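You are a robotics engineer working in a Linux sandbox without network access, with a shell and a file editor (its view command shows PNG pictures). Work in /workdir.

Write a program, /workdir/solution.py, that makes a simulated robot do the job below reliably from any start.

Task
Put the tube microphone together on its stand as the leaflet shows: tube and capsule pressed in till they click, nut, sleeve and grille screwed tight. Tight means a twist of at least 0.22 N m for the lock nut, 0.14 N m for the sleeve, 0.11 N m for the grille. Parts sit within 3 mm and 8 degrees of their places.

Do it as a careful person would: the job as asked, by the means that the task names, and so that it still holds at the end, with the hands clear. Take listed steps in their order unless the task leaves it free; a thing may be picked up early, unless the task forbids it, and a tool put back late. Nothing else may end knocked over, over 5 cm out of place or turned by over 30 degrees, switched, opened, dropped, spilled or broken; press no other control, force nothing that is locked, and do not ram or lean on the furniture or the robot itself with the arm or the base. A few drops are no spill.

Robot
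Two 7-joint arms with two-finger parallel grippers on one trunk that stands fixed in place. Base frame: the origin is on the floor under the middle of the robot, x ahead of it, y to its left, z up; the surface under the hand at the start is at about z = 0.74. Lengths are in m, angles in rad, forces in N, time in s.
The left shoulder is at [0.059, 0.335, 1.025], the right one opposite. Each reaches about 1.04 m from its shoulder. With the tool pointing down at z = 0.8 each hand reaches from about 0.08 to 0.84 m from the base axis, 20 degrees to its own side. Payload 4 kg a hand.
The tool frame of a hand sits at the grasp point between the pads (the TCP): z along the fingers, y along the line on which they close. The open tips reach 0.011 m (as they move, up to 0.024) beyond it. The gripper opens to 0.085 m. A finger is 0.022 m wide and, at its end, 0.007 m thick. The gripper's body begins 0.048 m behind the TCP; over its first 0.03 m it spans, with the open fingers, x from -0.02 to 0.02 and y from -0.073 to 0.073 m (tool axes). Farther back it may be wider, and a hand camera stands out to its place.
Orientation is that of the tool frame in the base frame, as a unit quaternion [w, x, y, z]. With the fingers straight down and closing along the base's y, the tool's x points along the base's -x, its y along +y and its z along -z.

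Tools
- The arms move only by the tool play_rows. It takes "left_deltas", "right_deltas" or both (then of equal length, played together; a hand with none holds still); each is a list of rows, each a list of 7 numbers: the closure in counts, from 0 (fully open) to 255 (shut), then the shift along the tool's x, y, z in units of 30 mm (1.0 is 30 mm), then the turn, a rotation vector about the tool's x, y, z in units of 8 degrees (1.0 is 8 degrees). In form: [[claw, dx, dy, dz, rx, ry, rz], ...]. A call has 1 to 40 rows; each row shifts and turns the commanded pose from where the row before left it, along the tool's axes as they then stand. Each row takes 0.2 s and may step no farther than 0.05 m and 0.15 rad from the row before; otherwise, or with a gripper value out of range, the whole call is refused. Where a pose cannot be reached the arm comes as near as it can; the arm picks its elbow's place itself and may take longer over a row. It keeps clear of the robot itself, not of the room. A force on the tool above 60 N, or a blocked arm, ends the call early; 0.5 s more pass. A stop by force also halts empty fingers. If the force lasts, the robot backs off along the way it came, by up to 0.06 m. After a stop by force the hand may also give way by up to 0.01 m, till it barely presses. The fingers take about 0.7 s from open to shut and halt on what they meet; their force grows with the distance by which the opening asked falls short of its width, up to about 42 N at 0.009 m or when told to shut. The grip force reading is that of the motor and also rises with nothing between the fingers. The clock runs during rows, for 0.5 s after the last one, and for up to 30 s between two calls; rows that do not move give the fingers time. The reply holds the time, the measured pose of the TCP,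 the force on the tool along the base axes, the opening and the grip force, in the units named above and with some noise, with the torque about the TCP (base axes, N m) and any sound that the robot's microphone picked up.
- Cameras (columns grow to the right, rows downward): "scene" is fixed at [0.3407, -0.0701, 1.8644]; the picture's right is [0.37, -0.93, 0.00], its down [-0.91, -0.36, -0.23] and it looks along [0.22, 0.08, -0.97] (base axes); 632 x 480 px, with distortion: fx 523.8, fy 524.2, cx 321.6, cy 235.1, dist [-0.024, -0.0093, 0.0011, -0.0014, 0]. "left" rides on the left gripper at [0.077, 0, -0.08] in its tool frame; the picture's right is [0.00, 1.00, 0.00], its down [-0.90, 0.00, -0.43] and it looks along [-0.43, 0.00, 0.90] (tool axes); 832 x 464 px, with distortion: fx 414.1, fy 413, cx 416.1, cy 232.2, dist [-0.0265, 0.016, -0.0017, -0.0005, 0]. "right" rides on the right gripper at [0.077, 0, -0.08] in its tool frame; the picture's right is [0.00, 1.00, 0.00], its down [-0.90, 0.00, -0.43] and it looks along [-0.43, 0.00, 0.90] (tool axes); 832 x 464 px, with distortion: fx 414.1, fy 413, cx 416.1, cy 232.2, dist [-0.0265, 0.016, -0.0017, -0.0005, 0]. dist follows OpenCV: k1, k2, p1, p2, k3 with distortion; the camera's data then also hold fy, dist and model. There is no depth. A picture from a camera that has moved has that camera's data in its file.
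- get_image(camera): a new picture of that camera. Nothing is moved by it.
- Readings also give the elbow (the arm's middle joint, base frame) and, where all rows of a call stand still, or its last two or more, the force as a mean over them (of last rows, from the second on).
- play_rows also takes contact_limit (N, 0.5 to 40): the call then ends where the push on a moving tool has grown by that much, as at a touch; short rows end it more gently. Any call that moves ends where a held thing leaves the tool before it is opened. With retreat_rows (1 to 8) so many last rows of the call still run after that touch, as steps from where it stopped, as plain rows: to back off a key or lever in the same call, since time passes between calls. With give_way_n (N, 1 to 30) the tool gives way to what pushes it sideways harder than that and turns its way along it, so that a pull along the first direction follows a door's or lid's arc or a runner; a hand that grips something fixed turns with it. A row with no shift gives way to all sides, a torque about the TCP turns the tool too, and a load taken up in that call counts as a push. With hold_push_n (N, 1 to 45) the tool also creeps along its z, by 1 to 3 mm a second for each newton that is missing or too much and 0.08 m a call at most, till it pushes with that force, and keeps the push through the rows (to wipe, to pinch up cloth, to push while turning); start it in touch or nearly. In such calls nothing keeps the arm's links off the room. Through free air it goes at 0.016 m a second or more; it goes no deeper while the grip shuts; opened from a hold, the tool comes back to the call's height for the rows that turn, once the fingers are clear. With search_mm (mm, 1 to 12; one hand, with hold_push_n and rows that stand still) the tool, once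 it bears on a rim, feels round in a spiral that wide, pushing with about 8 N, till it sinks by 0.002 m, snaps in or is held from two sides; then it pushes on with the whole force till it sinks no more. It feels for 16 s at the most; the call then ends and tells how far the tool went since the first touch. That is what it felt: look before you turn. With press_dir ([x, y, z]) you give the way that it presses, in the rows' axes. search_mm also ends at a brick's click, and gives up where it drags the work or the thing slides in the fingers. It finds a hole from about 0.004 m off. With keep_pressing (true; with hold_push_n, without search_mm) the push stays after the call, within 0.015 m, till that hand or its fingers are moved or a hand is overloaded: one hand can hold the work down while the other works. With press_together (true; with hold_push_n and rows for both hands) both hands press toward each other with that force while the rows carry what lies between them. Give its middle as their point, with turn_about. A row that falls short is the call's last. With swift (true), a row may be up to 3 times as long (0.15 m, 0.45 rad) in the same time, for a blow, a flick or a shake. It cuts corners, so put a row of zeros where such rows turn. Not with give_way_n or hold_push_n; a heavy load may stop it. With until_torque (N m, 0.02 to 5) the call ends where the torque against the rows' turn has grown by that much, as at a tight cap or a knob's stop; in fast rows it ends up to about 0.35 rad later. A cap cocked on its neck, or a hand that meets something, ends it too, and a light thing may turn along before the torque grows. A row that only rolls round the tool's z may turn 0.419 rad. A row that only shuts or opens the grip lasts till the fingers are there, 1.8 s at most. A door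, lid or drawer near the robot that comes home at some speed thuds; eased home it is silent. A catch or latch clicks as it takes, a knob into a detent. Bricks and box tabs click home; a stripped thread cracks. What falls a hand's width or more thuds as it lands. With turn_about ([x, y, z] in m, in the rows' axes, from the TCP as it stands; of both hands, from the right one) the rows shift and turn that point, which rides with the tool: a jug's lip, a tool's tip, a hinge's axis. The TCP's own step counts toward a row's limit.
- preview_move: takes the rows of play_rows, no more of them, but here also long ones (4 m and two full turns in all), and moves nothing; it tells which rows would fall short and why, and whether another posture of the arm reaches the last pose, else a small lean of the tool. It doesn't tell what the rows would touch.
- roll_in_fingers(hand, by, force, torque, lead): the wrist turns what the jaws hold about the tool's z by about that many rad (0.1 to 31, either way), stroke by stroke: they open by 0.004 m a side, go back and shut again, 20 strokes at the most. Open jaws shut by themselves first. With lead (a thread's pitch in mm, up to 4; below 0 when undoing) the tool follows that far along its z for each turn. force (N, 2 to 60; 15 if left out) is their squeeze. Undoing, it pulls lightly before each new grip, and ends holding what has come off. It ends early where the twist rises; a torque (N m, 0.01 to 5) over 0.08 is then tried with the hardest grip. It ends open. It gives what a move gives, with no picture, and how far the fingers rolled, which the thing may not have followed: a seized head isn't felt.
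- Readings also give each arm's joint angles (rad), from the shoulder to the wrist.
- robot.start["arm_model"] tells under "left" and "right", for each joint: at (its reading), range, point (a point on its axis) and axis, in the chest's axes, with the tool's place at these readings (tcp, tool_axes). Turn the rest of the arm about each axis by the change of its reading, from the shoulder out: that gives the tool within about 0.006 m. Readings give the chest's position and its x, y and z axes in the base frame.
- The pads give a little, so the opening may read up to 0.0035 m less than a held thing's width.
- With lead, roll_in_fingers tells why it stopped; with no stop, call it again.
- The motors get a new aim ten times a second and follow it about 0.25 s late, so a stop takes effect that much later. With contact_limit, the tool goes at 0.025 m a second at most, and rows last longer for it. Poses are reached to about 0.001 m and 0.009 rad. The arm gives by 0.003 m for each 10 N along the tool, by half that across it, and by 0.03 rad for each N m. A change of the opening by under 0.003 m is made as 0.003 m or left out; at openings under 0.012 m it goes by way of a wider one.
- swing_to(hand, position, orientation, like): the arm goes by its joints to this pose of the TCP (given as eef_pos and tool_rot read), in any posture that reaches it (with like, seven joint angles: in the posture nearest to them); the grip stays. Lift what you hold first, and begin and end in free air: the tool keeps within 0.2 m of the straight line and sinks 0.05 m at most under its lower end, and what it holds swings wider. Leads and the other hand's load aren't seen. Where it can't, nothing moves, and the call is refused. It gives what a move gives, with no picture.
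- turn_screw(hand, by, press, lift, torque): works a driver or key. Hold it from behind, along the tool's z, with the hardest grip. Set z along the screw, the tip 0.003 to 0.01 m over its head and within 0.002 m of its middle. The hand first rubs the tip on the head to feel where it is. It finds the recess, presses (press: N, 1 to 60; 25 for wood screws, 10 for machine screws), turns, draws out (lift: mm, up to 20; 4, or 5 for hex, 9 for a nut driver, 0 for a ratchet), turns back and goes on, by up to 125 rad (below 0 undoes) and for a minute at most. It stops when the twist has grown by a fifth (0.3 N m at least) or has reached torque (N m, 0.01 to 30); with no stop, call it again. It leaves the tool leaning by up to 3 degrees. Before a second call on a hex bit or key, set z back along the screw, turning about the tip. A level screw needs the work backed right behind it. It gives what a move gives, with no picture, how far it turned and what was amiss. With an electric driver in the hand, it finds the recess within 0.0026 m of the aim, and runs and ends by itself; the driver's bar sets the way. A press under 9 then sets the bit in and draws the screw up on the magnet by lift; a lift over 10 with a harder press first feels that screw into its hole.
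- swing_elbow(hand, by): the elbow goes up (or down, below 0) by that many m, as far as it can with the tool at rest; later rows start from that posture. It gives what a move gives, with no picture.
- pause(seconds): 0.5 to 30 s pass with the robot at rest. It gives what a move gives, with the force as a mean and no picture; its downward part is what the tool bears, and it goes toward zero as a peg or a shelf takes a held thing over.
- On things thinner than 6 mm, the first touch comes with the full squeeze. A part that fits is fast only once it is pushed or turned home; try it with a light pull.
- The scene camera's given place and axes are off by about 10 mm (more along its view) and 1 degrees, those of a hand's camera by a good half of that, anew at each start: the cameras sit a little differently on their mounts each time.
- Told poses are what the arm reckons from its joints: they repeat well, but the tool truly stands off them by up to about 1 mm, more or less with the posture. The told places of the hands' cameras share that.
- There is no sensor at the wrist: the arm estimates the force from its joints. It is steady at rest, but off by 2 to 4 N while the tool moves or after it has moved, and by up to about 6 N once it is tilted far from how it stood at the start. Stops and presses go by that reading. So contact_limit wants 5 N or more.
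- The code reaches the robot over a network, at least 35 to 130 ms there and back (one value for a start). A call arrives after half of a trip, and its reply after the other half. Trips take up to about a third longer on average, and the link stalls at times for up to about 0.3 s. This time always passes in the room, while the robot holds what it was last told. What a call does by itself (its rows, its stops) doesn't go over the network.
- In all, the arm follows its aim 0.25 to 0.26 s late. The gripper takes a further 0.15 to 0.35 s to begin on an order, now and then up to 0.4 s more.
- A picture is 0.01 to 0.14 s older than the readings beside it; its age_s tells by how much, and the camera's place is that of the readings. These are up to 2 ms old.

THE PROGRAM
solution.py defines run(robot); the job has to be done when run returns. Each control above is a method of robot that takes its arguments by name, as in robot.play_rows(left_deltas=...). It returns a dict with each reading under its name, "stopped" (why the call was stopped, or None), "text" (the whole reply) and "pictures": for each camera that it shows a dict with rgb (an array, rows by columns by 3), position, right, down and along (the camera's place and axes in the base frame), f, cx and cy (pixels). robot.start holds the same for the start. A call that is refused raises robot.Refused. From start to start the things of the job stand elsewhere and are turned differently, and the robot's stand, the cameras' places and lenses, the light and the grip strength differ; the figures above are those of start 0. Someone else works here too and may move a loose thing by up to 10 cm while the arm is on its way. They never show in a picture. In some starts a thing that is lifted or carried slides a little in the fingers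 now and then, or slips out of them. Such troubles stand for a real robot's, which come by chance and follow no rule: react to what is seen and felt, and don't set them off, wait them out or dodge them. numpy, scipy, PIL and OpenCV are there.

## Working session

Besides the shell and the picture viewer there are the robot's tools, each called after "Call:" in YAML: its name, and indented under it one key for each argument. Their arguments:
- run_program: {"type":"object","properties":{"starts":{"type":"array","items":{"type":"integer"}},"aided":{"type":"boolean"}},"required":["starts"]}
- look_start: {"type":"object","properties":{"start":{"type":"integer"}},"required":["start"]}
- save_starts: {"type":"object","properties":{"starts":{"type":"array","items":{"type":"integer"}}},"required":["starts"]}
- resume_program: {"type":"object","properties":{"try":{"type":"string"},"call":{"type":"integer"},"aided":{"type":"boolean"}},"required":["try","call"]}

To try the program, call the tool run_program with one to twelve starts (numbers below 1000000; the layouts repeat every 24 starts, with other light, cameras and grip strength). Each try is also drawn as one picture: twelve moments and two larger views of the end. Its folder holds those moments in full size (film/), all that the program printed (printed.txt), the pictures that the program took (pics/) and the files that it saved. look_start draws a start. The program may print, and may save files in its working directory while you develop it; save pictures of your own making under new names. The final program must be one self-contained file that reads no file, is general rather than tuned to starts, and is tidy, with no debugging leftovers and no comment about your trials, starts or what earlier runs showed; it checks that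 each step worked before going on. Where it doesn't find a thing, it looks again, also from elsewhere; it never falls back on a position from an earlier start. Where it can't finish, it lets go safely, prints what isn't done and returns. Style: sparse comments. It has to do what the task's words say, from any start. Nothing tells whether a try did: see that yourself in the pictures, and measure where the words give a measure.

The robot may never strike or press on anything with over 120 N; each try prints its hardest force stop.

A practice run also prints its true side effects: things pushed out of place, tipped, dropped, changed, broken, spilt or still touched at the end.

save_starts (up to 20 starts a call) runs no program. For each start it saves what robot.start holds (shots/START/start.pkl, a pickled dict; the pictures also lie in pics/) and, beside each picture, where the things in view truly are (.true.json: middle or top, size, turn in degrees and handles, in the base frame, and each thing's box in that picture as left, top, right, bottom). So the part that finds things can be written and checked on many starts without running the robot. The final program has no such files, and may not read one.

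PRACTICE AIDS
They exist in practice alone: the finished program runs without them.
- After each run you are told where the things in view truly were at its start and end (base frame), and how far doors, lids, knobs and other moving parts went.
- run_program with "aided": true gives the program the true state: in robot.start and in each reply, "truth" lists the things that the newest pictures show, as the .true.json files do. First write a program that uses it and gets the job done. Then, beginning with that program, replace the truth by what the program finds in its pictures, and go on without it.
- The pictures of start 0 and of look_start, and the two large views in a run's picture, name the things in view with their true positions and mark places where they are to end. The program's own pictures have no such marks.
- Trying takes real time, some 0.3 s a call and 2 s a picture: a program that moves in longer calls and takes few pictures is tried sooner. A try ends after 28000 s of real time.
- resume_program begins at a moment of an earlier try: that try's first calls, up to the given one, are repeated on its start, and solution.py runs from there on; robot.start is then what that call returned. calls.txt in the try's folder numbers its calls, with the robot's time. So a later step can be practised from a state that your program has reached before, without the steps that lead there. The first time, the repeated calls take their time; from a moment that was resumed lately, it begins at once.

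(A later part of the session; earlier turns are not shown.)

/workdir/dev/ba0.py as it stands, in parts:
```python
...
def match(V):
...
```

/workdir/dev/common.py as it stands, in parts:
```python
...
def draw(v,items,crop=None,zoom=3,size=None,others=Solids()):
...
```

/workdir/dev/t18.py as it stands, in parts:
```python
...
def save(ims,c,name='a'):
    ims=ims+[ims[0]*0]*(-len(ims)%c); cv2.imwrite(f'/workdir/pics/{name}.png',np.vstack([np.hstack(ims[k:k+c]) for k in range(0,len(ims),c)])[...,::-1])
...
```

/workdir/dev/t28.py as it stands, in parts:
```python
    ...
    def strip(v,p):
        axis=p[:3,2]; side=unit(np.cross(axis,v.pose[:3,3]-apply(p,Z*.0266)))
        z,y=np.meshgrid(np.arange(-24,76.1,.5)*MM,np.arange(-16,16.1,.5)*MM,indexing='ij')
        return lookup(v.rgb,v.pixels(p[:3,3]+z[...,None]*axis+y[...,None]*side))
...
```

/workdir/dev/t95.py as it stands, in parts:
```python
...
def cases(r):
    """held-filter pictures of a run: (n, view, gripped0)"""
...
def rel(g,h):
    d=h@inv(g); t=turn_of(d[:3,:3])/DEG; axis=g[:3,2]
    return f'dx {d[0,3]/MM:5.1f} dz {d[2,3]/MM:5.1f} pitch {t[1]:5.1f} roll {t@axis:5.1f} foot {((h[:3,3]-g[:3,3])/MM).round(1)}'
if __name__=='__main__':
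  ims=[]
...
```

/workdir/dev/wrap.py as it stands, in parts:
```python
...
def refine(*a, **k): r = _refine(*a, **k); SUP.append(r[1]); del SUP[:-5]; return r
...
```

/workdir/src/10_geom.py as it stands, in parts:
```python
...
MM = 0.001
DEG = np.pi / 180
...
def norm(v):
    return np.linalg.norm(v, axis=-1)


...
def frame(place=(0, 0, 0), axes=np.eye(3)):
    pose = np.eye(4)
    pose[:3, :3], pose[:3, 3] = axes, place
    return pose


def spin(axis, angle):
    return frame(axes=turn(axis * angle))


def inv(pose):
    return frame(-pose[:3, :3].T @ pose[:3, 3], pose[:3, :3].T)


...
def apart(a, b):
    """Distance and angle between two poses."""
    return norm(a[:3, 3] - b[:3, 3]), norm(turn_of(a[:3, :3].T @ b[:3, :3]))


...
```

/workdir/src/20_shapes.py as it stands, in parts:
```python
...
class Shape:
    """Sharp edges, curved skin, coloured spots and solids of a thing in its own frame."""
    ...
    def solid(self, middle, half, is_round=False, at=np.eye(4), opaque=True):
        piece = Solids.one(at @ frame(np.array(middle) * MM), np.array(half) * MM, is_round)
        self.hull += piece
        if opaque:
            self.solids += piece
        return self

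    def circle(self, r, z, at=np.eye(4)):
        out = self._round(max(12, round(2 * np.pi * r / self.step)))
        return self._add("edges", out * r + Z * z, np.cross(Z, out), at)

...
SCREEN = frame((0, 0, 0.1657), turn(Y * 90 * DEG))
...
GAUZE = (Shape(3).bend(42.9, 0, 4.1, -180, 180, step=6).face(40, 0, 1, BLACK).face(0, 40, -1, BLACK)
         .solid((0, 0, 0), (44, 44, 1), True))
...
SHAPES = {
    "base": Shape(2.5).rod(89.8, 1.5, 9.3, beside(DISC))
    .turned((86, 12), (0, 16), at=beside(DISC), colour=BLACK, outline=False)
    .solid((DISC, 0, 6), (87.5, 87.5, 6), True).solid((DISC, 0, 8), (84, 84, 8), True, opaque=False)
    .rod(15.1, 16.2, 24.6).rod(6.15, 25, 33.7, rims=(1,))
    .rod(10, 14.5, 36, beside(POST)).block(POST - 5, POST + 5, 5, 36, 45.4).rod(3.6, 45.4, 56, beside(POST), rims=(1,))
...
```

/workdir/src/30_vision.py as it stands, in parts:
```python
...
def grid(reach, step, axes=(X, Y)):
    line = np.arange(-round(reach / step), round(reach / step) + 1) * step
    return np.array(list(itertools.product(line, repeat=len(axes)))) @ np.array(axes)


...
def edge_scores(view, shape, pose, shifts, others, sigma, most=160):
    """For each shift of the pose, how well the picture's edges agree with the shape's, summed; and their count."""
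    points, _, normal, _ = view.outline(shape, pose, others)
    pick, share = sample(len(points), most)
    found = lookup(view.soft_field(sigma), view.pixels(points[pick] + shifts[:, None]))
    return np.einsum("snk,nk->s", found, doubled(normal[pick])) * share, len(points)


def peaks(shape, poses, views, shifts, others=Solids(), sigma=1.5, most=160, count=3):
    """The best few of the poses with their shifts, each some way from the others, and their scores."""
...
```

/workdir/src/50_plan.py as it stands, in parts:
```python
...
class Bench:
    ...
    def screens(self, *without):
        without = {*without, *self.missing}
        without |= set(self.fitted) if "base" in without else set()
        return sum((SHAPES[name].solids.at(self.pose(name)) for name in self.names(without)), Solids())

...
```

View /workdir/pics/a.png

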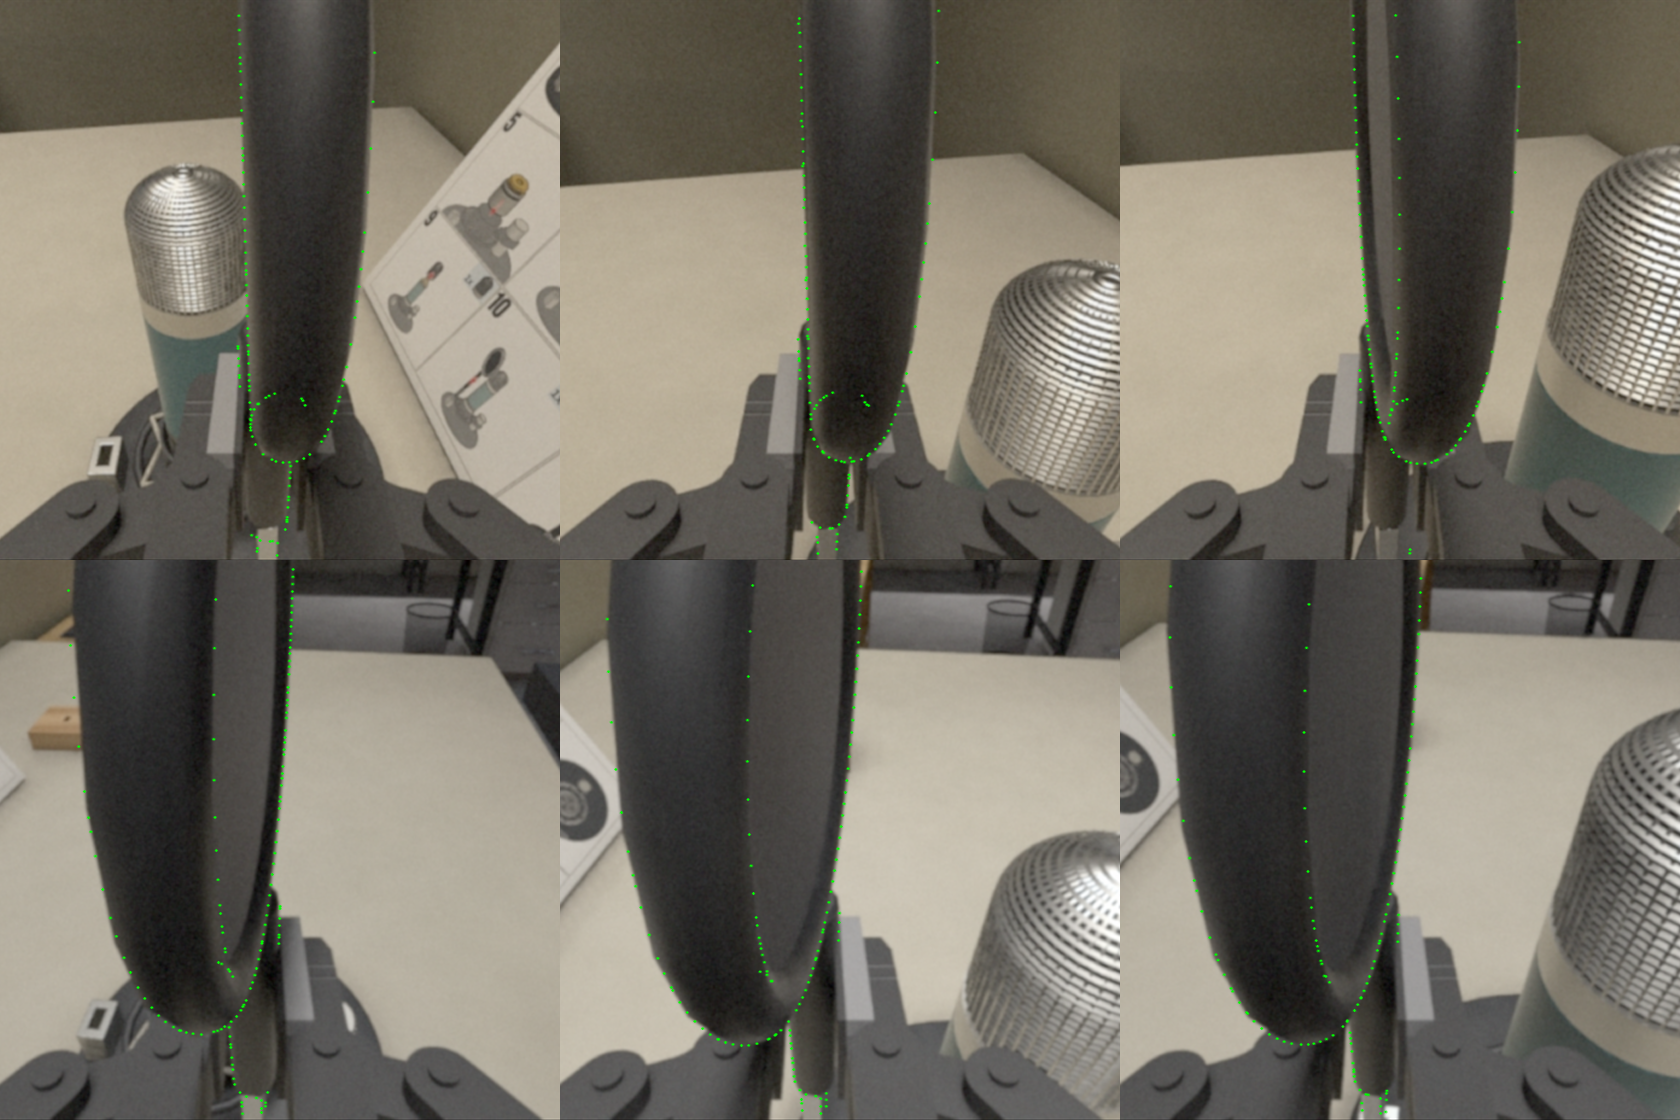

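```bash
cd /workdir; python3 - <<'E'
import glob,re,numpy as np
n=0
for f in sorted(glob.glob('/workdir/runs/03[0-2789]*/log.txt')+glob.glob('/workdir/runs/04*/log.txt')):
    for l in open(f):
        m=re.match(r'  held (\w+) slid \[(.*?)\] turned \[(.*?)\] sup \[(.*?)\]',l)
        if not m: continue
        s,t=(np.array(m[k].split(),float) for k in (2,3)); n+=1
        if np.linalg.norm(s)>2 or np.linalg.norm(t)>2: print(f.split('/')[-2][:12],l.strip()[5:])
print(n)
E
```

```text
031_start241 ring slid [ 1.9 -0.1 -2.8] turned [ 0.  -0.1  0. ] sup [0.16 0.12]
031_start243 ring slid [ 1.1 -0.5 -1.8] turned [ 0.  -0.5  0. ] sup [0.23 0.22]
031_start243 nut slid [ 2.  -0.3 -2.4] turned [ 0.  -3.7 -0. ] sup [0.21 0.13]
031_start243 nut slid [-0.2 -0.5  2.2] turned [ 0.   0.7 -0. ] sup [0.18 0.24]
031_start243 capsule slid [-4.1 -0.4  2.8] turned [ 0.  -2.2  0. ] sup [0.29 0.31]
031_start243 capsule slid [ 4.6 -0.6 -3.3] turned [0. 2. 0.] sup [0.33 0.3 ]
031_start244 body slid [-2.  -0.2 -1. ] turned [-0.   0.4 -0. ] sup [0.19 0.27]
031_start244 body slid [7.7 0.  5.5] turned [-0.  12.8 -0. ] sup [0.53 0.3 ]
031_start248 ring slid [ 3.4 -0.3 -3.4] turned [ 0.   3.2 -0. ] sup [0.2 0.3]
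031_start249 ring slid [-1.2 -0.1  1.3] turned [ 0.  -2.4 -0. ] sup [0.3  0.22]
031_start249 filter slid [ 0.   0.1 -1.1] turned [-2.8  0.1  1.5] sup [0.3  0.22]
031_start266 nut slid [ 1.2  0.1 -1.7] turned [0.  0.5 0. ] sup [0.31 0.31]
032_start251 sleeve slid [-1.1  0.   0.7] turned [-0.  -2.4  0. ] sup [0.31 0.29]
032_start251 capsule slid [ 0.1  0.  -2. ] turned [-0.   0.1  0. ] sup [0.49 0.56]
032_start253 ring slid [-0.   0.  -1.1] turned [-0.  -3.4 -0. ] sup [0.21 0.18]
032_start253 tube slid [-2.7  0.   2.2] turned [ 0.  -0.8  0. ] sup [0.24 0.25]
032_start253 grille slid [-3.   0.1 -2.8] turned [-0.  -1.6  0. ] sup [0.39 0.33]
032_start253 filter slid [-0.1  0.1  0.7] turned [ 2.8  0.4 -1. ] sup [0.37 0.25]
032_start255 ring slid [ 0.8  0.2 -0.5] turned [-0.   6.5 -0. ] sup [0.11 0.11]
032_start257 nut slid [ 0.2 -0.  -0.5] turned [ 0.  -3.4 -0. ] sup [0.25 0.24]
032_start257 nut slid [ 1.8  0.  -2. ] turned [-0.   4.9  0. ] sup [0.22 0.23]
032_start257 nut slid [ 2.4 -0.   1.2] turned [-0.   7.3  0. ] sup [0.23 0.15]
032_start257 sleeve slid [ 0.1 -0.1 -2.9] turned [-0.  -4.5  0.1] sup [0.43 0.33]
032_start257 grille slid [ 1.9 -0.  -1. ] turned [-0.   0.4 -0. ] sup [0.44 0.4 ]
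032_start257 grille slid [ 2.7 -0.1 -4.6] turned [-0.   2.7 -0. ] sup [0.15 0.12]
032_start257 grille slid [-3.4 -0.1 -7.6] turned [  0.  -21.2  -0. ] sup [0.14 0.22]
032_start257 grille slid [ 0.4 -0.  -4.5] turned [  0.  -11.9  -0. ] sup [0.2  0.13]
032_start257 grille slid [  5.2   0.  -11.7] turned [ -0.  -18.6   0. ] sup [0.14 0.16]
032_start257 grille slid [  1.1   0.1 -14.4] turned [ -0.  -17.9  -0. ] sup [0.28 0.16]
032_start272 mount slid [0.6 0.1 0.1] turned [-0.   2.5  0.3] sup [0.31 0.32]
032_start272 grille slid [-0.8 -0.  -1.7] turned [-0.  -2.3  0. ] sup [0.26 0.27]
032_start272 filter slid [3.  0.2 2.2] turned [ 0.5  1.8 -0.3] sup [0.24 0.2 ]
032_start272 filter slid [-1.9 -0.3 -2.8] turned [-2.5 -0.7  1. ] sup [0.41 0.43]
037_start336 filter slid [-0.2 -0.5  6.4] turned [-0.4  2.   0.4] sup [0.32 0.2 ]
037_start347 mount slid [-0.9 -0.1  0.2] turned [-0.  -2.5  0.1] sup [0.18 0.2 ]
037_start347 mount slid [ 2.  -0.3 -0.5] turned [ 0.1  5.2 -0.4] sup [0.15 0.18]
037_start347 mount slid [ 0.5 -0.   0.1] turned [ 0.1  2.9 -0.2] sup [0.16 0.15]
037_start347 mount slid [-1.9  0.2  0.9] turned [-0.2 -4.9  0.1] sup [0.15 0.21]
037_start347 mount slid [ 2.4 -0.1 -1.1] turned [ 0.   6.3 -0.2] sup [0.15 0.14]
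037_start347 mount slid [-1.   0.1  0.4] turned [-0.1 -3.2  0.1] sup [0.2  0.19]
037_start347 mount slid [-0.6 -0.  -0.8] turned [-0.7 -0.7  2.9] sup [0.26 0.18]
037_start347 mount slid [-1.1  0.1  0.1] turned [-0.4 -0.2  2.4] sup [0.23 0.24]
037_start347 mount slid [-1.2 -0.   0.1] turned [-0.3 -0.1  2.8] sup [0.2  0.23]
037_start347 mount slid [-0.  -0.2 -0.5] turned [-0.3  0.4  2.8] sup [0.29 0.25]
037_start353 nut slid [ 2.1  0.3 -2.8] turned [-0.   2.2  0. ] sup [0.41 0.33]
037_start353 filter slid [ 0.2  0.1 -0.1] turned [-2.   0.3  0.4] sup [0.22 0.22]
037_start355 filter slid [ 0.  -0.  -0.3] turned [ 3.   0.1 -0.9] sup [0.33 0.25]
037_start357 ring slid [-2.1 -0.8  3.8] turned [ 0.1 -2.5  0. ] sup [0.23 0.16]
037_start357 ring slid [-2.5 -0.9  3.7] turned [ 0.1 -2.8  0. ] sup [0.12 0.11]
037_start357 mount slid [ 1.5 -0.1 -2.8] turned [-0.1 -2.6  5.1] sup [0.1  0.11]
037_start357 mount slid [-3.1 -0.4  1.1] turned [-0.3 -2.9  5.2] sup [0.15 0.12]
037_start357 mount slid [ 0.6 -0.1  2.2] turned [-0.2  5.2  0.8] sup [0.22 0.18]
037_start357 mount slid [-1.3 -0.1  0.5] turned [ 0.1 -4.3  0.7] sup [0.16 0.14]
037_start357 mount slid [-0.5  0.  -0. ] turned [-0.1 -2.4  0.5] sup [0.28 0.27]
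037_start357 nut slid [-2.2 -0.7  2.6] turned [ 0.  -3.8  0. ] sup [0.18 0.09]
037_start357 nut slid [ 2.4 -0.  -2.6] turned [-0.   5.2 -0. ] sup [0.19 0.19]
037_start357 body slid [-0.9 -0.3  1.3] turned [ 0.  -2.5  0. ] sup [0.15 0.11]
037_start357 body slid [ 1.3  0.1 -0.9] turned [-0.   2.2 -0. ] sup [0.14 0.11]
037_start357 sleeve slid [-0.1 -0.3  2.4] turned [0.  3.3 0. ] sup [0.09 0.06]
037_start357 sleeve slid [ 2.6 -0.3  0.1] turned [0.  0.2 0. ] sup [0.11 0.11]
037_start357 sleeve slid [-4.2 -0.1  3.6] turned [-0.  -2.9 -0. ] sup [0.1  0.11]
037_start357 sleeve slid [-0.7 -0.9  6. ] turned [0.1 2.7 0. ] sup [0.18 0.1 ]
037_start357 sleeve slid [ 3.9 -0.6 -1.6] turned [ 0.1  3.1 -0. ] sup [0.19 0.15]
037_start357 sleeve slid [ 2.9 -0.2 -0.8] turned [ 0.1  2.8 -0. ] sup [0.15 0.18]
037_start358 mount slid [-0.8 -0.1  0. ] turned [-0.  -2.7 -0. ] sup [0.36 0.32]
038_start357 ring slid [-1.2 -0.2  1.8] turned [0.  0.1 0. ] sup [0.14 0.15]
038_start357 mount slid [ 0.8 -0.   0.1] turned [-0.   3.7 -0.2] sup [0.25 0.29]
038_start402 mount slid [-1.1 -0.  -0.2] turned [-0. -3. -0.] sup [0.34 0.35]
038_start402 mount slid [-1.2 -0.   0.5] turned [-0.1 -3.8  0. ] sup [0.2  0.23]
038_start402 nut slid [-0.1 -0.1 -0.6] turned [-0.  -3.9 -0. ] sup [0.37 0.31]
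038_start405 mount slid [ 1.4  0.  -0.2] turned [-0.1  2.6 -2.1] sup [0.29 0.3 ]
038_start405 nut slid [-0.1  0.1 -0.3] turned [ 0. -4.  0.] sup [0.35 0.25]
038_start405 capsule slid [ 0.9 -0.  -1.3] turned [ 0.  -2.3  0. ] sup [0.47 0.45]
038_start410 ring slid [-0.5 -0.   0.1] turned [ 0.  -2.3 -0. ] sup [0.34 0.21]
038_start410 filter slid [-3.4  0.1 -3.8] turned [ 2.  -3.1 -0.5] sup [0.32 0.3 ]
038_start410 filter slid [-2.7  0.1 -7.1] turned [-0.5 -5.5  0. ] sup [0.3  0.25]
038_start413 mount slid [0.6 0.  0. ] turned [ 0.1  2.6 -0.1] sup [0.23 0.3 ]
038_start413 filter slid [-4.2 -0.2 -3.9] turned [-0.5 -3.2  0.3] sup [0.33 0.27]
039_start412 nut slid [ 1.6 -0.1 -1.2] turned [ 0.   1.5 -0. ] sup [0.34 0.39]
039_start412 body slid [ 3.5 -0.   7.7] turned [ 0.   0.6 -0. ] sup [0.32 0.43]
039_start412 grille slid [-0.4 -0.  -0.7] turned [-0.  -2.4  0. ] sup [0.24 0.25]
039_start412 filter slid [-1.9  0.   2.2] turned [-2.6  0.   0.7] sup [0.45 0.37]
039_start414 tube slid [-1.7  0.1  1.7] turned [-0. -0. -0.] sup [0.46 0.41]
039_start415 nut slid [0.2 0.1 0.5] turned [-0.   2.1  0. ] sup [0.33 0.24]
039_start415 body slid [-4.6 -0.1  2.8] turned [ 0.2 -9.4 -0.1] sup [0.23 0.24]
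039_start415 body slid [-4.8  0.   1.6] turned [ 0.1 -9.4 -0. ] sup [0.23 0.46]
039_start415 tube slid [-1.9 -0.   1.7] turned [ 0.  -0.1 -0. ] sup [0.48 0.53]
039_start416 ring slid [ 1.4  0.  -1.6] turned [ 0.  -0.2  0. ] sup [0.11 0.09]
039_start416 nut slid [0.7 0.1 5.8] turned [-0.  2. -0.] sup [0.44 0.15]
039_start416 tube slid [-1.8  0.   2.5] turned [-0.   1.9 -0. ] sup [0.24 0.18]
039_start418 ring slid [ 2.1 -0.  -2.5] turned [ 0.  -7.1  0. ] sup [0.26 0.35]
039_start418 ring slid [-1.2  0.1  0.6] turned [-0.  -7.2 -0. ] sup [0.27 0.19]
040_start421 ring slid [ 3.4  0.  -4. ] turned [-0.   6.1 -0. ] sup [0.19 0.27]
040_start421 ring slid [-3.8  0.  -0.9] turned [ 0.   6.3 -0. ] sup [0.21 0.23]
040_start421 ring slid [ 1.4  0.3 -1.6] turned [-0.   0.4 -0. ] sup [0.34 0.29]
040_start423 filter slid [-7.9  0.3 -5.7] turned [ 1.9 -5.  -0.5] sup [0.08 0.14]
040_start423 filter slid [-2.2  0.9 11. ] turned [-2.6  3.1  0.2] sup [0.11 0.12]
040_start423 filter slid [-0.2  0.  -3.1] turned [ 0.3 -1.1 -0.1] sup [0.39 0.39]
040_start423 filter slid [-0.1  0.1 -3.7] turned [-5.   1.2  0. ] sup [0.52 0.45]
040_start423 filter slid [ 0.2  0.2 -4.6] turned [-0.4  0.7  0. ] sup [0.36 0.46]
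040_start423 filter slid [-1.3  0.  -2.6] turned [ 2.2  0.9 -0. ] sup [0.44 0.34]
040_start423 filter slid [ 0.7 -0.  -1.8] turned [ 2.2 -1.  -0. ] sup [0.42 0.5 ]
040_start424 nut slid [ 1.6 -0.1 -1.9] turned [-0.   0.8  0. ] sup [0.37 0.34]
040_start424 nut slid [ 0.2 -0.1  3.4] turned [-0.   0.5 -0. ] sup [0.28 0.27]
040_start424 nut slid [ 1.8 -0.  -1.9] turned [0.  1.9 0. ] sup [0.26 0.31]
040_start424 tube slid [-0.8 -0.   2.4] turned [ 0.   5.7 -0. ] sup [0.56 0.51]
040_start424 sleeve slid [-0.6  0.  -2.4] turned [-0.  -3.1 -0. ] sup [0.65 0.65]
1300
```

```bash
cd /workdir/dev; cat > t96.py <<'E'
from t95 import *
SHOULDER = Shape(0.6).circle(6.2, 41).solid((0, 0, 80), (6.2, 6.2, 39), True)
def fit(v,g,screens,doubt=False,verbose=False):
    tool,shape=v.tool,SHAPES['filter']
    spread=np.array([6e-4,3e-4,6e-4,0.002,0.002,0.002]); spread[3:]+=0.02*(Y+abs(g[:3,2]))
    poses=[tool@g@spin(Z,q)@SCREEN for q in grid(7,0.5,[[DEG]])]
    F=[]
    for p,s in peaks(GAUZE,poses,[v],grid(12*MM,0.6*MM,tool[:3,[0,2]].T),screens,3,most=300,count=6):
        about=frame(p[:3,3],tool[:3,:3]); p=p@inv(SCREEN)
        swings=[about@spin(Y,a)@inv(about)@p for a in grid(12,0.3,[[DEG]])]
        def pen(q):
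            off,askew=apart(inv(tool)@q@inv(g),np.eye(4)); return 1+(off/0.03+askew)/(1+2*doubt)
        sc=[ (0.15+max(edge_scores(v,SHOULDER,q,np.zeros((1,3)),screens,1.5)[0][0],0)/20)/pen(q) for q in swings]
        q=swings[int(np.argmax(sc))]
        q,u=refine(shape,q,[v],spread,tool,screens,(5,4,3,2,1.5,1.5))
        w=refine(SHOULDER,q,[v],np.zeros(6),None,screens,(2,))[1]
        F.append(((u+0.3*w)/pen(q),u,w,inv(tool)@q))
    F.sort(key=lambda x:-x[0]); return F
if __name__=='__main__':
  ims=[]
  for r in sys.argv[1:]:
    b,C=cases(r); screens=b.screens(); g0=g=None
    for n,v,gg,l in C[:3]:
        if g is None: g0=g=gg
        t0=time.time(); F=fit(v,g,screens); 
        print(r,n,l[:52].ljust(52),f'{time.time()-t0:.1f}s',f'{F[0][1]:.2f} {F[0][2]:.2f}',rel(g0,F[0][3]),'| 2nd',f'{F[1][0]/F[0][0]:.2f}',((F[1][3]-F[0][3])[:3,3]/MM).round(1),flush=True)
        g=F[0][3]
        ims.append(draw(v,[(SHAPES['filter'],v.tool@g),(SHOULDER,v.tool@g)],(280,200,264,264),size=400,others=screens))
  save(ims,3,os.environ.get('O','a'))
E
(O=a python3 t96.py 040_start423 039_start416 038_start410 038_start413 037_start336 040_start414 040_start421 040_start424 > /tmp/e.txt 2>&1 & O=b python3 t96.py 039_start412 039_start415 039_start417 039_start418 038_start402 038_start405 040_start420 040_start422 037_start355 > /tmp/f.txt 2>&1; wait); cat /tmp/e.txt /tmp/f.txt
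```

```text
040_start423 328 slid [-7.9  0.3 -5.7] turned [ 1.9 -5.  -0.5] sup [0 0.9s 0.27 0.09 dx   3.7 dz  -2.4 pitch   0.5 roll  -0.5 foot [ 4.   0.1 -1.6] | 2nd 0.78 [-2.  -0.   1.7]
040_start423 331 slid [-0.1 -0.3 -0.3] turned [0.  0.  0.1] sup [0.16 0.8s 0.31 0.20 dx   3.3 dz  -2.4 pitch   0.6 roll  -0.5 foot [ 3.7  0.2 -1.3] | 2nd 0.94 [-0.6 -0.1  0.7]
040_start423 333 slid [-2.2  0.9 11. ] turned [-2.6  3.1  0.2] sup [0 0.9s 0.28 0.13 dx   1.8 dz  -1.7 pitch   0.4 roll   1.9 foot [ 2.1 -0.1 -1.1] | 2nd 0.98 [ 1.7  0.3 -1. ]
039_start416 327 slid [-0.3  0.  -0.3] turned [-0.  0.  0.] sup [0.13 0.9s 0.30 0.15 dx   0.4 dz  -1.5 pitch   0.3 roll   0.5 foot [ 0.6  0.1 -1.1] | 2nd 0.92 [-1.5 -0.2  1.3]
039_start416 330 slid [0.2 0.1 0.2] turned [0. 0. 0.] sup [0.23 0.16] 0.8s 0.31 0.40 dx   0.3 dz  -2.0 pitch   1.1 roll  -1.5 foot [ 1.   0.1 -0.3] | 2nd 0.96 [-1.8  0.   1.2]
039_start416 332 slid [-0.  0. -0.] turned [-0. -0. -0.] sup [0.22 0. 0.8s 0.31 0.37 dx   0.2 dz  -2.0 pitch   1.1 roll  -1.5 foot [ 0.9  0.1 -0.3] | 2nd 0.90 [ 1.8  0.  -1.3]
038_start410 364 slid [-3.4  0.1 -3.8] turned [ 2.  -3.1 -0.5] sup [0 0.8s 0.39 0.46 dx  -2.7 dz   2.5 pitch  -2.8 roll   0.8 foot [-4.4  0.5 -2. ] | 2nd 0.99 [ 0.5 -0.2 -0.7]
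038_start410 370 slid [-2.7  0.1 -7.1] turned [-0.5 -5.5  0. ] sup [0 0.8s 0.38 0.53 dx  -2.2 dz   3.9 pitch  -8.5 roll   0.6 foot [-6.6  0.5 -9.8] | 2nd 0.76 [-1.2  0.1  1.3]
038_start410 372 slid [-0. -0.  0.] turned [-0. -0.  0.] sup [0.39 0. 0.7s 0.37 0.50 dx  -2.2 dz   4.0 pitch  -8.5 roll   0.6 foot [-6.6  0.6 -9.8] | 2nd 0.98 [-0.5  0.1  0.3]
038_start413 380 slid [-4.2 -0.2 -3.9] turned [-0.5 -3.2  0.3] sup [0 0.8s 0.35 0.35 dx   0.4 dz  -0.7 pitch  -2.6 roll  -0.8 foot [-1.4  0.4 -4.8] | 2nd 0.98 [ 1.4  0.1 -0.9]
038_start413 384 slid [-0.1  0.1  0.1] turned [-0.1 -0.  -0. ] sup [0 0.8s 0.40 0.42 dx   0.8 dz  -1.0 pitch  -2.6 roll  -1.1 foot [-1.   0.5 -5.1] | 2nd 0.97 [ 1.4 -0.  -1. ]
038_start413 386 slid [ 0. -0. -0.] turned [0. 0. 0.] sup [0.35 0.29] 0.8s 0.41 0.45 dx   1.7 dz  -2.0 pitch  -2.4 roll  -1.2 foot [ 0.   0.6 -5.8] | 2nd 0.95 [ 0.7 -0.1 -0.7]
037_start336 451 slid [-0.5  0.2 -0.1] turned [-0.   0.  -0.1] sup [0 0.8s 0.41 0.57 dx  -0.5 dz  -0.4 pitch   0.3 roll   0.2 foot [-0.3  0.3  0.1] | 2nd 0.95 [ 0.2  0.2 -0.2]
037_start336 453 slid [-0.1 -0.1  0.1] turned [ 0.  0. -0.] sup [0.32 0.8s 0.45 0.47 dx  -0.5 dz  -0.4 pitch   0.3 roll   0.4 foot [-0.4  0.2  0.1] | 2nd 0.89 [-0.1  0.   0.4]
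037_start336 455 slid [ 0.   0.1 -0. ] turned [ 0. -0. -0.] sup [0.27 0.8s 0.44 0.46 dx  -0.5 dz  -0.4 pitch   0.3 roll   0.4 foot [-0.3  0.3  0.1] | 2nd 0.85 [-0.1 -0.   0.4]
040_start414 489 slid [-1.5  0.1  1.1] turned [-0.1  0.3  0.1] sup [0 0.8s 0.32 0.24 dx   0.0 dz  -0.7 pitch   0.4 roll   0.5 foot [ 0.3 -0.1 -0.1] | 2nd 0.99 [ 0.8 -0.1 -0.6]
040_start414 492 slid [-0.  -0.   0.1] turned [0. 0. 0.] sup [0.34 0. 0.8s 0.37 0.23 dx   0.0 dz  -0.7 pitch   0.4 roll   0.6 foot [ 0.3 -0.3 -0. ] | 2nd 0.93 [-1.5  0.2  0.9]
040_start414 494 slid [ 0.1  0.1 -0.1] turned [ 0.  0. -0.] sup [0.31 0.8s 0.36 0.21 dx  -0.1 dz  -0.7 pitch   0.3 roll   0.6 foot [ 0.1 -0.  -0.2] | 2nd 0.96 [-1.4  0.   1. ]
040_start421 406 slid [ 0.4 -0.4 -1.4] turned [0.4 0.2 0.2] sup [0.35 0.8s 0.39 0.45 dx   0.4 dz  -1.5 pitch  -0.0 roll   0.3 foot [ 0.4  0.5 -1.6] | 2nd 0.97 [ 0.4 -0.2 -0.7]
040_start421 408 slid [ 0. -0.  0.] turned [0. 0. 0.] sup [0.29 0.28] 0.8s 0.46 0.45 dx   0.4 dz  -1.6 pitch  -0.0 roll   0.6 foot [ 0.4  0.4 -1.6] | 2nd 0.92 [0.  0.1 0.2]
040_start421 410 slid [-0.  0.  0.] turned [ 0. -0. -0.] sup [0.29 0. 0.8s 0.44 0.43 dx   0.5 dz  -1.6 pitch  -0.0 roll   0.6 foot [ 0.4  0.3 -1.7] | 2nd 0.81 [ 0.5 -0.1 -0.9]
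040_start424 358 slid [-0.6 -0.1  0.2] turned [ 0.  0. -0.] sup [0.25 0.7s 0.35 0.56 dx  -1.4 dz   0.9 pitch   0.3 roll   0.4 foot [-1.2  0.4  1.4] | 2nd 0.93 [ 1.3 -0.  -0.9]
040_start424 360 slid [ 0.   0.  -0.4] turned [-0.  -0.   0.1] sup [0 0.8s 0.36 0.44 dx  -1.3 dz   0.9 pitch   0.3 roll   0.3 foot [-1.1  0.5  1.4] | 2nd 0.91 [ 0.1 -0.1 -0.3]
040_start424 362 slid [ 0.2 -0.1  0.7] turned [-0.1  0.3  0.1] sup [0 0.8s 0.35 0.37 dx  -1.3 dz   0.9 pitch   0.3 roll   0.3 foot [-1.1  0.4  1.3] | 2nd 0.93 [ 0.1 -0.1 -0.3]
039_start412 330 slid [-1.9  0.   2.2] turned [-2.6  0.   0.7] sup [0 0.8s 0.48 0.54 dx  -1.8 dz   1.8 pitch   0.0 roll  -3.0 foot [-1.7  0.2  1.9] | 2nd 0.91 [ 0.1 -0.2 -0.8]
039_start412 332 slid [-0.1  0.1  0.1] turned [ 0.  0. -0.] sup [0.31 0.8s 0.48 0.50 dx  -1.9 dz   1.9 pitch   0.0 roll  -2.9 foot [-1.8  0.3  2. ] | 2nd 0.98 [-0.  -0.   0.1]
039_start412 334 slid [0.  0.1 0. ] turned [ 0.  0. -0.] sup [0.38 0. 0.8s 0.50 0.50 dx  -1.9 dz   1.9 pitch   0.0 roll  -2.9 foot [-1.8  0.4  1.9] | 2nd 0.93 [-0.   0.1  0.3]
039_start415 431 slid [-0.  -0.1 -0.1] turned [0.  0.1 0.1] sup [0.37 0.9s 0.39 0.41 dx  -0.4 dz  -0.1 pitch   0.1 roll  -0.3 foot [-0.3 -0.4  0.1] | 2nd 0.96 [-0.1  0.2  0.4]
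039_start415 433 slid [ 0.1 -0.2  0.6] turned [0.1 0.3 0. ] sup [0.29 0.9s 0.41 0.14 dx  -0.5 dz  -0.0 pitch   0.3 roll  -0.1 foot [-0.2 -0.4  0.4] | 2nd 0.96 [ 0.1 -0.5 -1. ]
039_start415 436 slid [-0.  -0.  -0.1] turned [ 0. -0. -0.] sup [0.19 0.8s 0.39 0.17 dx  -0.4 dz  -0.3 pitch   0.1 roll   0.1 foot [-0.3 -0.7 -0.2] | 2nd 0.85 [ 0.3  0.  -0.7]
039_start417 300 slid [ 0.6 -0.2 -0.6] turned [0.3 0.3 0. ] sup [0.34 0.8s 0.49 0.53 dx   1.3 dz  -1.1 pitch   0.4 roll   0.4 foot [ 1.8  0.5 -0.5] | 2nd 0.98 [-0.2  0.2  0.4]
039_start417 302 slid [ 0.  -0.1 -0.1] turned [ 0. -0.  0.] sup [0.3  0.8s 0.53 0.50 dx   1.4 dz  -1.3 pitch   0.3 roll   0.4 foot [ 1.8  0.3 -0.8] | 2nd 0.80 [ 0.3  0.1 -0.6]
039_start417 304 slid [ 0.   0.2 -0. ] turned [-0.  -0.  -0.1] sup [0 0.8s 0.48 0.38 dx   1.4 dz  -1.3 pitch   0.3 roll   0.2 foot [ 1.7  0.7 -0.8] | 2nd 0.77 [-0.1  0.3  1.2]
039_start418 373 slid [-0.4  0.2 -0.6] turned [-0.   0.1 -0. ] sup [0 0.8s 0.51 0.45 dx  -0.4 dz   0.1 pitch   0.1 roll  -0.3 foot [-0.3  0.3  0.3] | 2nd 0.96 [ 0.3  0.  -0.7]
039_start418 378 slid [-0.1 -0.2  0.2] turned [0. 0. 0.] sup [0.36 0. 0.8s 0.49 0.39 dx  -0.4 dz   0.1 pitch   0.2 roll  -0.2 foot [-0.2  0.1  0.4] | 2nd 0.83 [-0.2  0.1  0.7]
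039_start418 380 slid [-0.   0.2 -0.2] turned [-0.  -0.1 -0.1] sup [0 0.8s 0.48 0.43 dx  -0.3 dz  -0.0 pitch   0.0 roll  -0.3 foot [-0.3  0.4  0. ] | 2nd 0.79 [ 0.2  0.  -1.9]
038_start402 304 slid [-0.2 -0.1 -1.5] turned [-0.2 -0.   0. ] sup [0 0.8s 0.33 0.21 dx   1.4 dz  -3.3 pitch   0.2 roll  -0.7 foot [ 1.6  0.2 -2.9] | 2nd 0.99 [-2.9 -0.3  2. ]
038_start402 307 slid [-0.2  0.1  0.1] turned [-0.   0.  -0.1] sup [0 0.8s 0.38 0.29 dx   1.3 dz  -3.2 pitch   0.2 roll  -0.7 foot [ 1.5  0.4 -2.8] | 2nd 0.85 [-1.4 -0.1  1.1]
038_start402 309 slid [ 0.1 -0.1 -0.1] turned [-0. -0.  0.] sup [0.3  0.8s 0.36 0.27 dx   0.6 dz  -2.7 pitch   0.2 roll  -0.7 foot [ 0.7  0.3 -2.4] | 2nd 0.98 [ 1.3  0.1 -0.8]
038_start405 337 slid [ 0.6  0.  -0.6] turned [-0.   0.1  0.1] sup [0 0.9s 0.49 0.45 dx   0.5 dz  -1.0 pitch   0.1 roll  -0.5 foot [ 0.6 -0.  -0.8] | 2nd 0.96 [-0.1 -0.1  0.3]
038_start405 339 slid [ 0.2 -0.1  0.3] turned [-0.1  0.1  0. ] sup [0 0.9s 0.49 0.32 dx   0.4 dz  -0.9 pitch   0.1 roll  -0.5 foot [ 0.6 -0.1 -0.7] | 2nd 0.82 [-0.2 -0.1  0.9]
038_start405 341 slid [ 0.1  0.2 -0.1] turned [-0.  -0.  -0.1] sup [0 0.8s 0.49 0.30 dx   0.4 dz  -1.0 pitch   0.1 roll  -0.3 foot [ 0.6  0.1 -0.8] | 2nd 0.75 [ 0.1  0.  -2.2]
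040_start420 384 slid [-1.  -0.   0.3] turned [-0.1  0.2 -0.1] sup [0 0.8s 0.36 0.51 dx  -1.2 dz  -0.3 pitch   0.2 roll   0.1 foot [-1.1  0.   0.1] | 2nd 0.89 [-0.9 -0.4  0.8]
040_start420 389 slid [ 0. -0. -0.] turned [ 0. -0. -0.] sup [0.33 0. 0.8s 0.43 0.55 dx  -1.1 dz  -0.4 pitch   0.3 roll  -0.1 foot [-0.9  0.   0. ] | 2nd 0.98 [-0.1 -0.   0. ]
040_start420 391 slid [-0.  0.  0.] turned [ 0. -0. -0.] sup [0.32 0. 0.8s 0.43 0.48 dx  -1.0 dz  -0.5 pitch   0.2 roll  -0.0 foot [-0.8  0.1 -0.2] | 2nd 0.93 [-0.3 -0.2  0.5]
040_start422 405 slid [-0.1  0.1 -0.1] turned [-0.1 -0.7  0.1] sup [0 0.8s 0.41 0.42 dx   0.9 dz   0.6 pitch  -1.0 roll   0.1 foot [ 0.3  0.3 -0.9] | 2nd 0.93 [-0.3  0.1  0.4]
040_start422 407 slid [-0.  -0.  -0.1] turned [ 0. -0. -0.] sup [0.32 0.8s 0.42 0.39 dx   0.8 dz   0.6 pitch  -0.9 roll   0.4 foot [ 0.2  0.3 -0.9] | 2nd 0.97 [ 0.1 -0.  -0.2]
040_start422 413 slid [ 0.1 -0.  -0. ] turned [-0.  0.  0.] sup [0.34 0.8s 0.41 0.39 dx   0.8 dz   0.6 pitch  -1.0 roll   0.3 foot [ 0.2  0.3 -0.9] | 2nd 0.93 [ 0.   0.  -0.2]
037_start355 313 slid [-0.7  0.5 -0.2] turned [-0.   0.2 -0.3] sup [0 0.7s 0.45 0.49 dx  -1.0 dz  -0.4 pitch   0.2 roll   0.3 foot [-0.9  0.3 -0.2] | 2nd 0.94 [ 0.4  0.1 -0.4]
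037_start355 315 slid [ 0.  -0.  -0.3] turned [ 3.   0.1 -0.9] sup [0 0.7s 0.39 0.51 dx  -0.9 dz  -1.0 pitch   0.2 roll   3.6 foot [-0.7  0.4 -0.7] | 2nd 0.96 [-0.3 -0.1  0.4]
037_start355 317 slid [ 0.1  0.  -0.1] turned [ 0. -0. -0.] sup [0.28 0.7s 0.42 0.50 dx  -1.0 dz  -0.9 pitch   0.2 roll   3.5 foot [-0.8  0.4 -0.7] | 2nd 0.97 [-0.   0.1  0.2]
```

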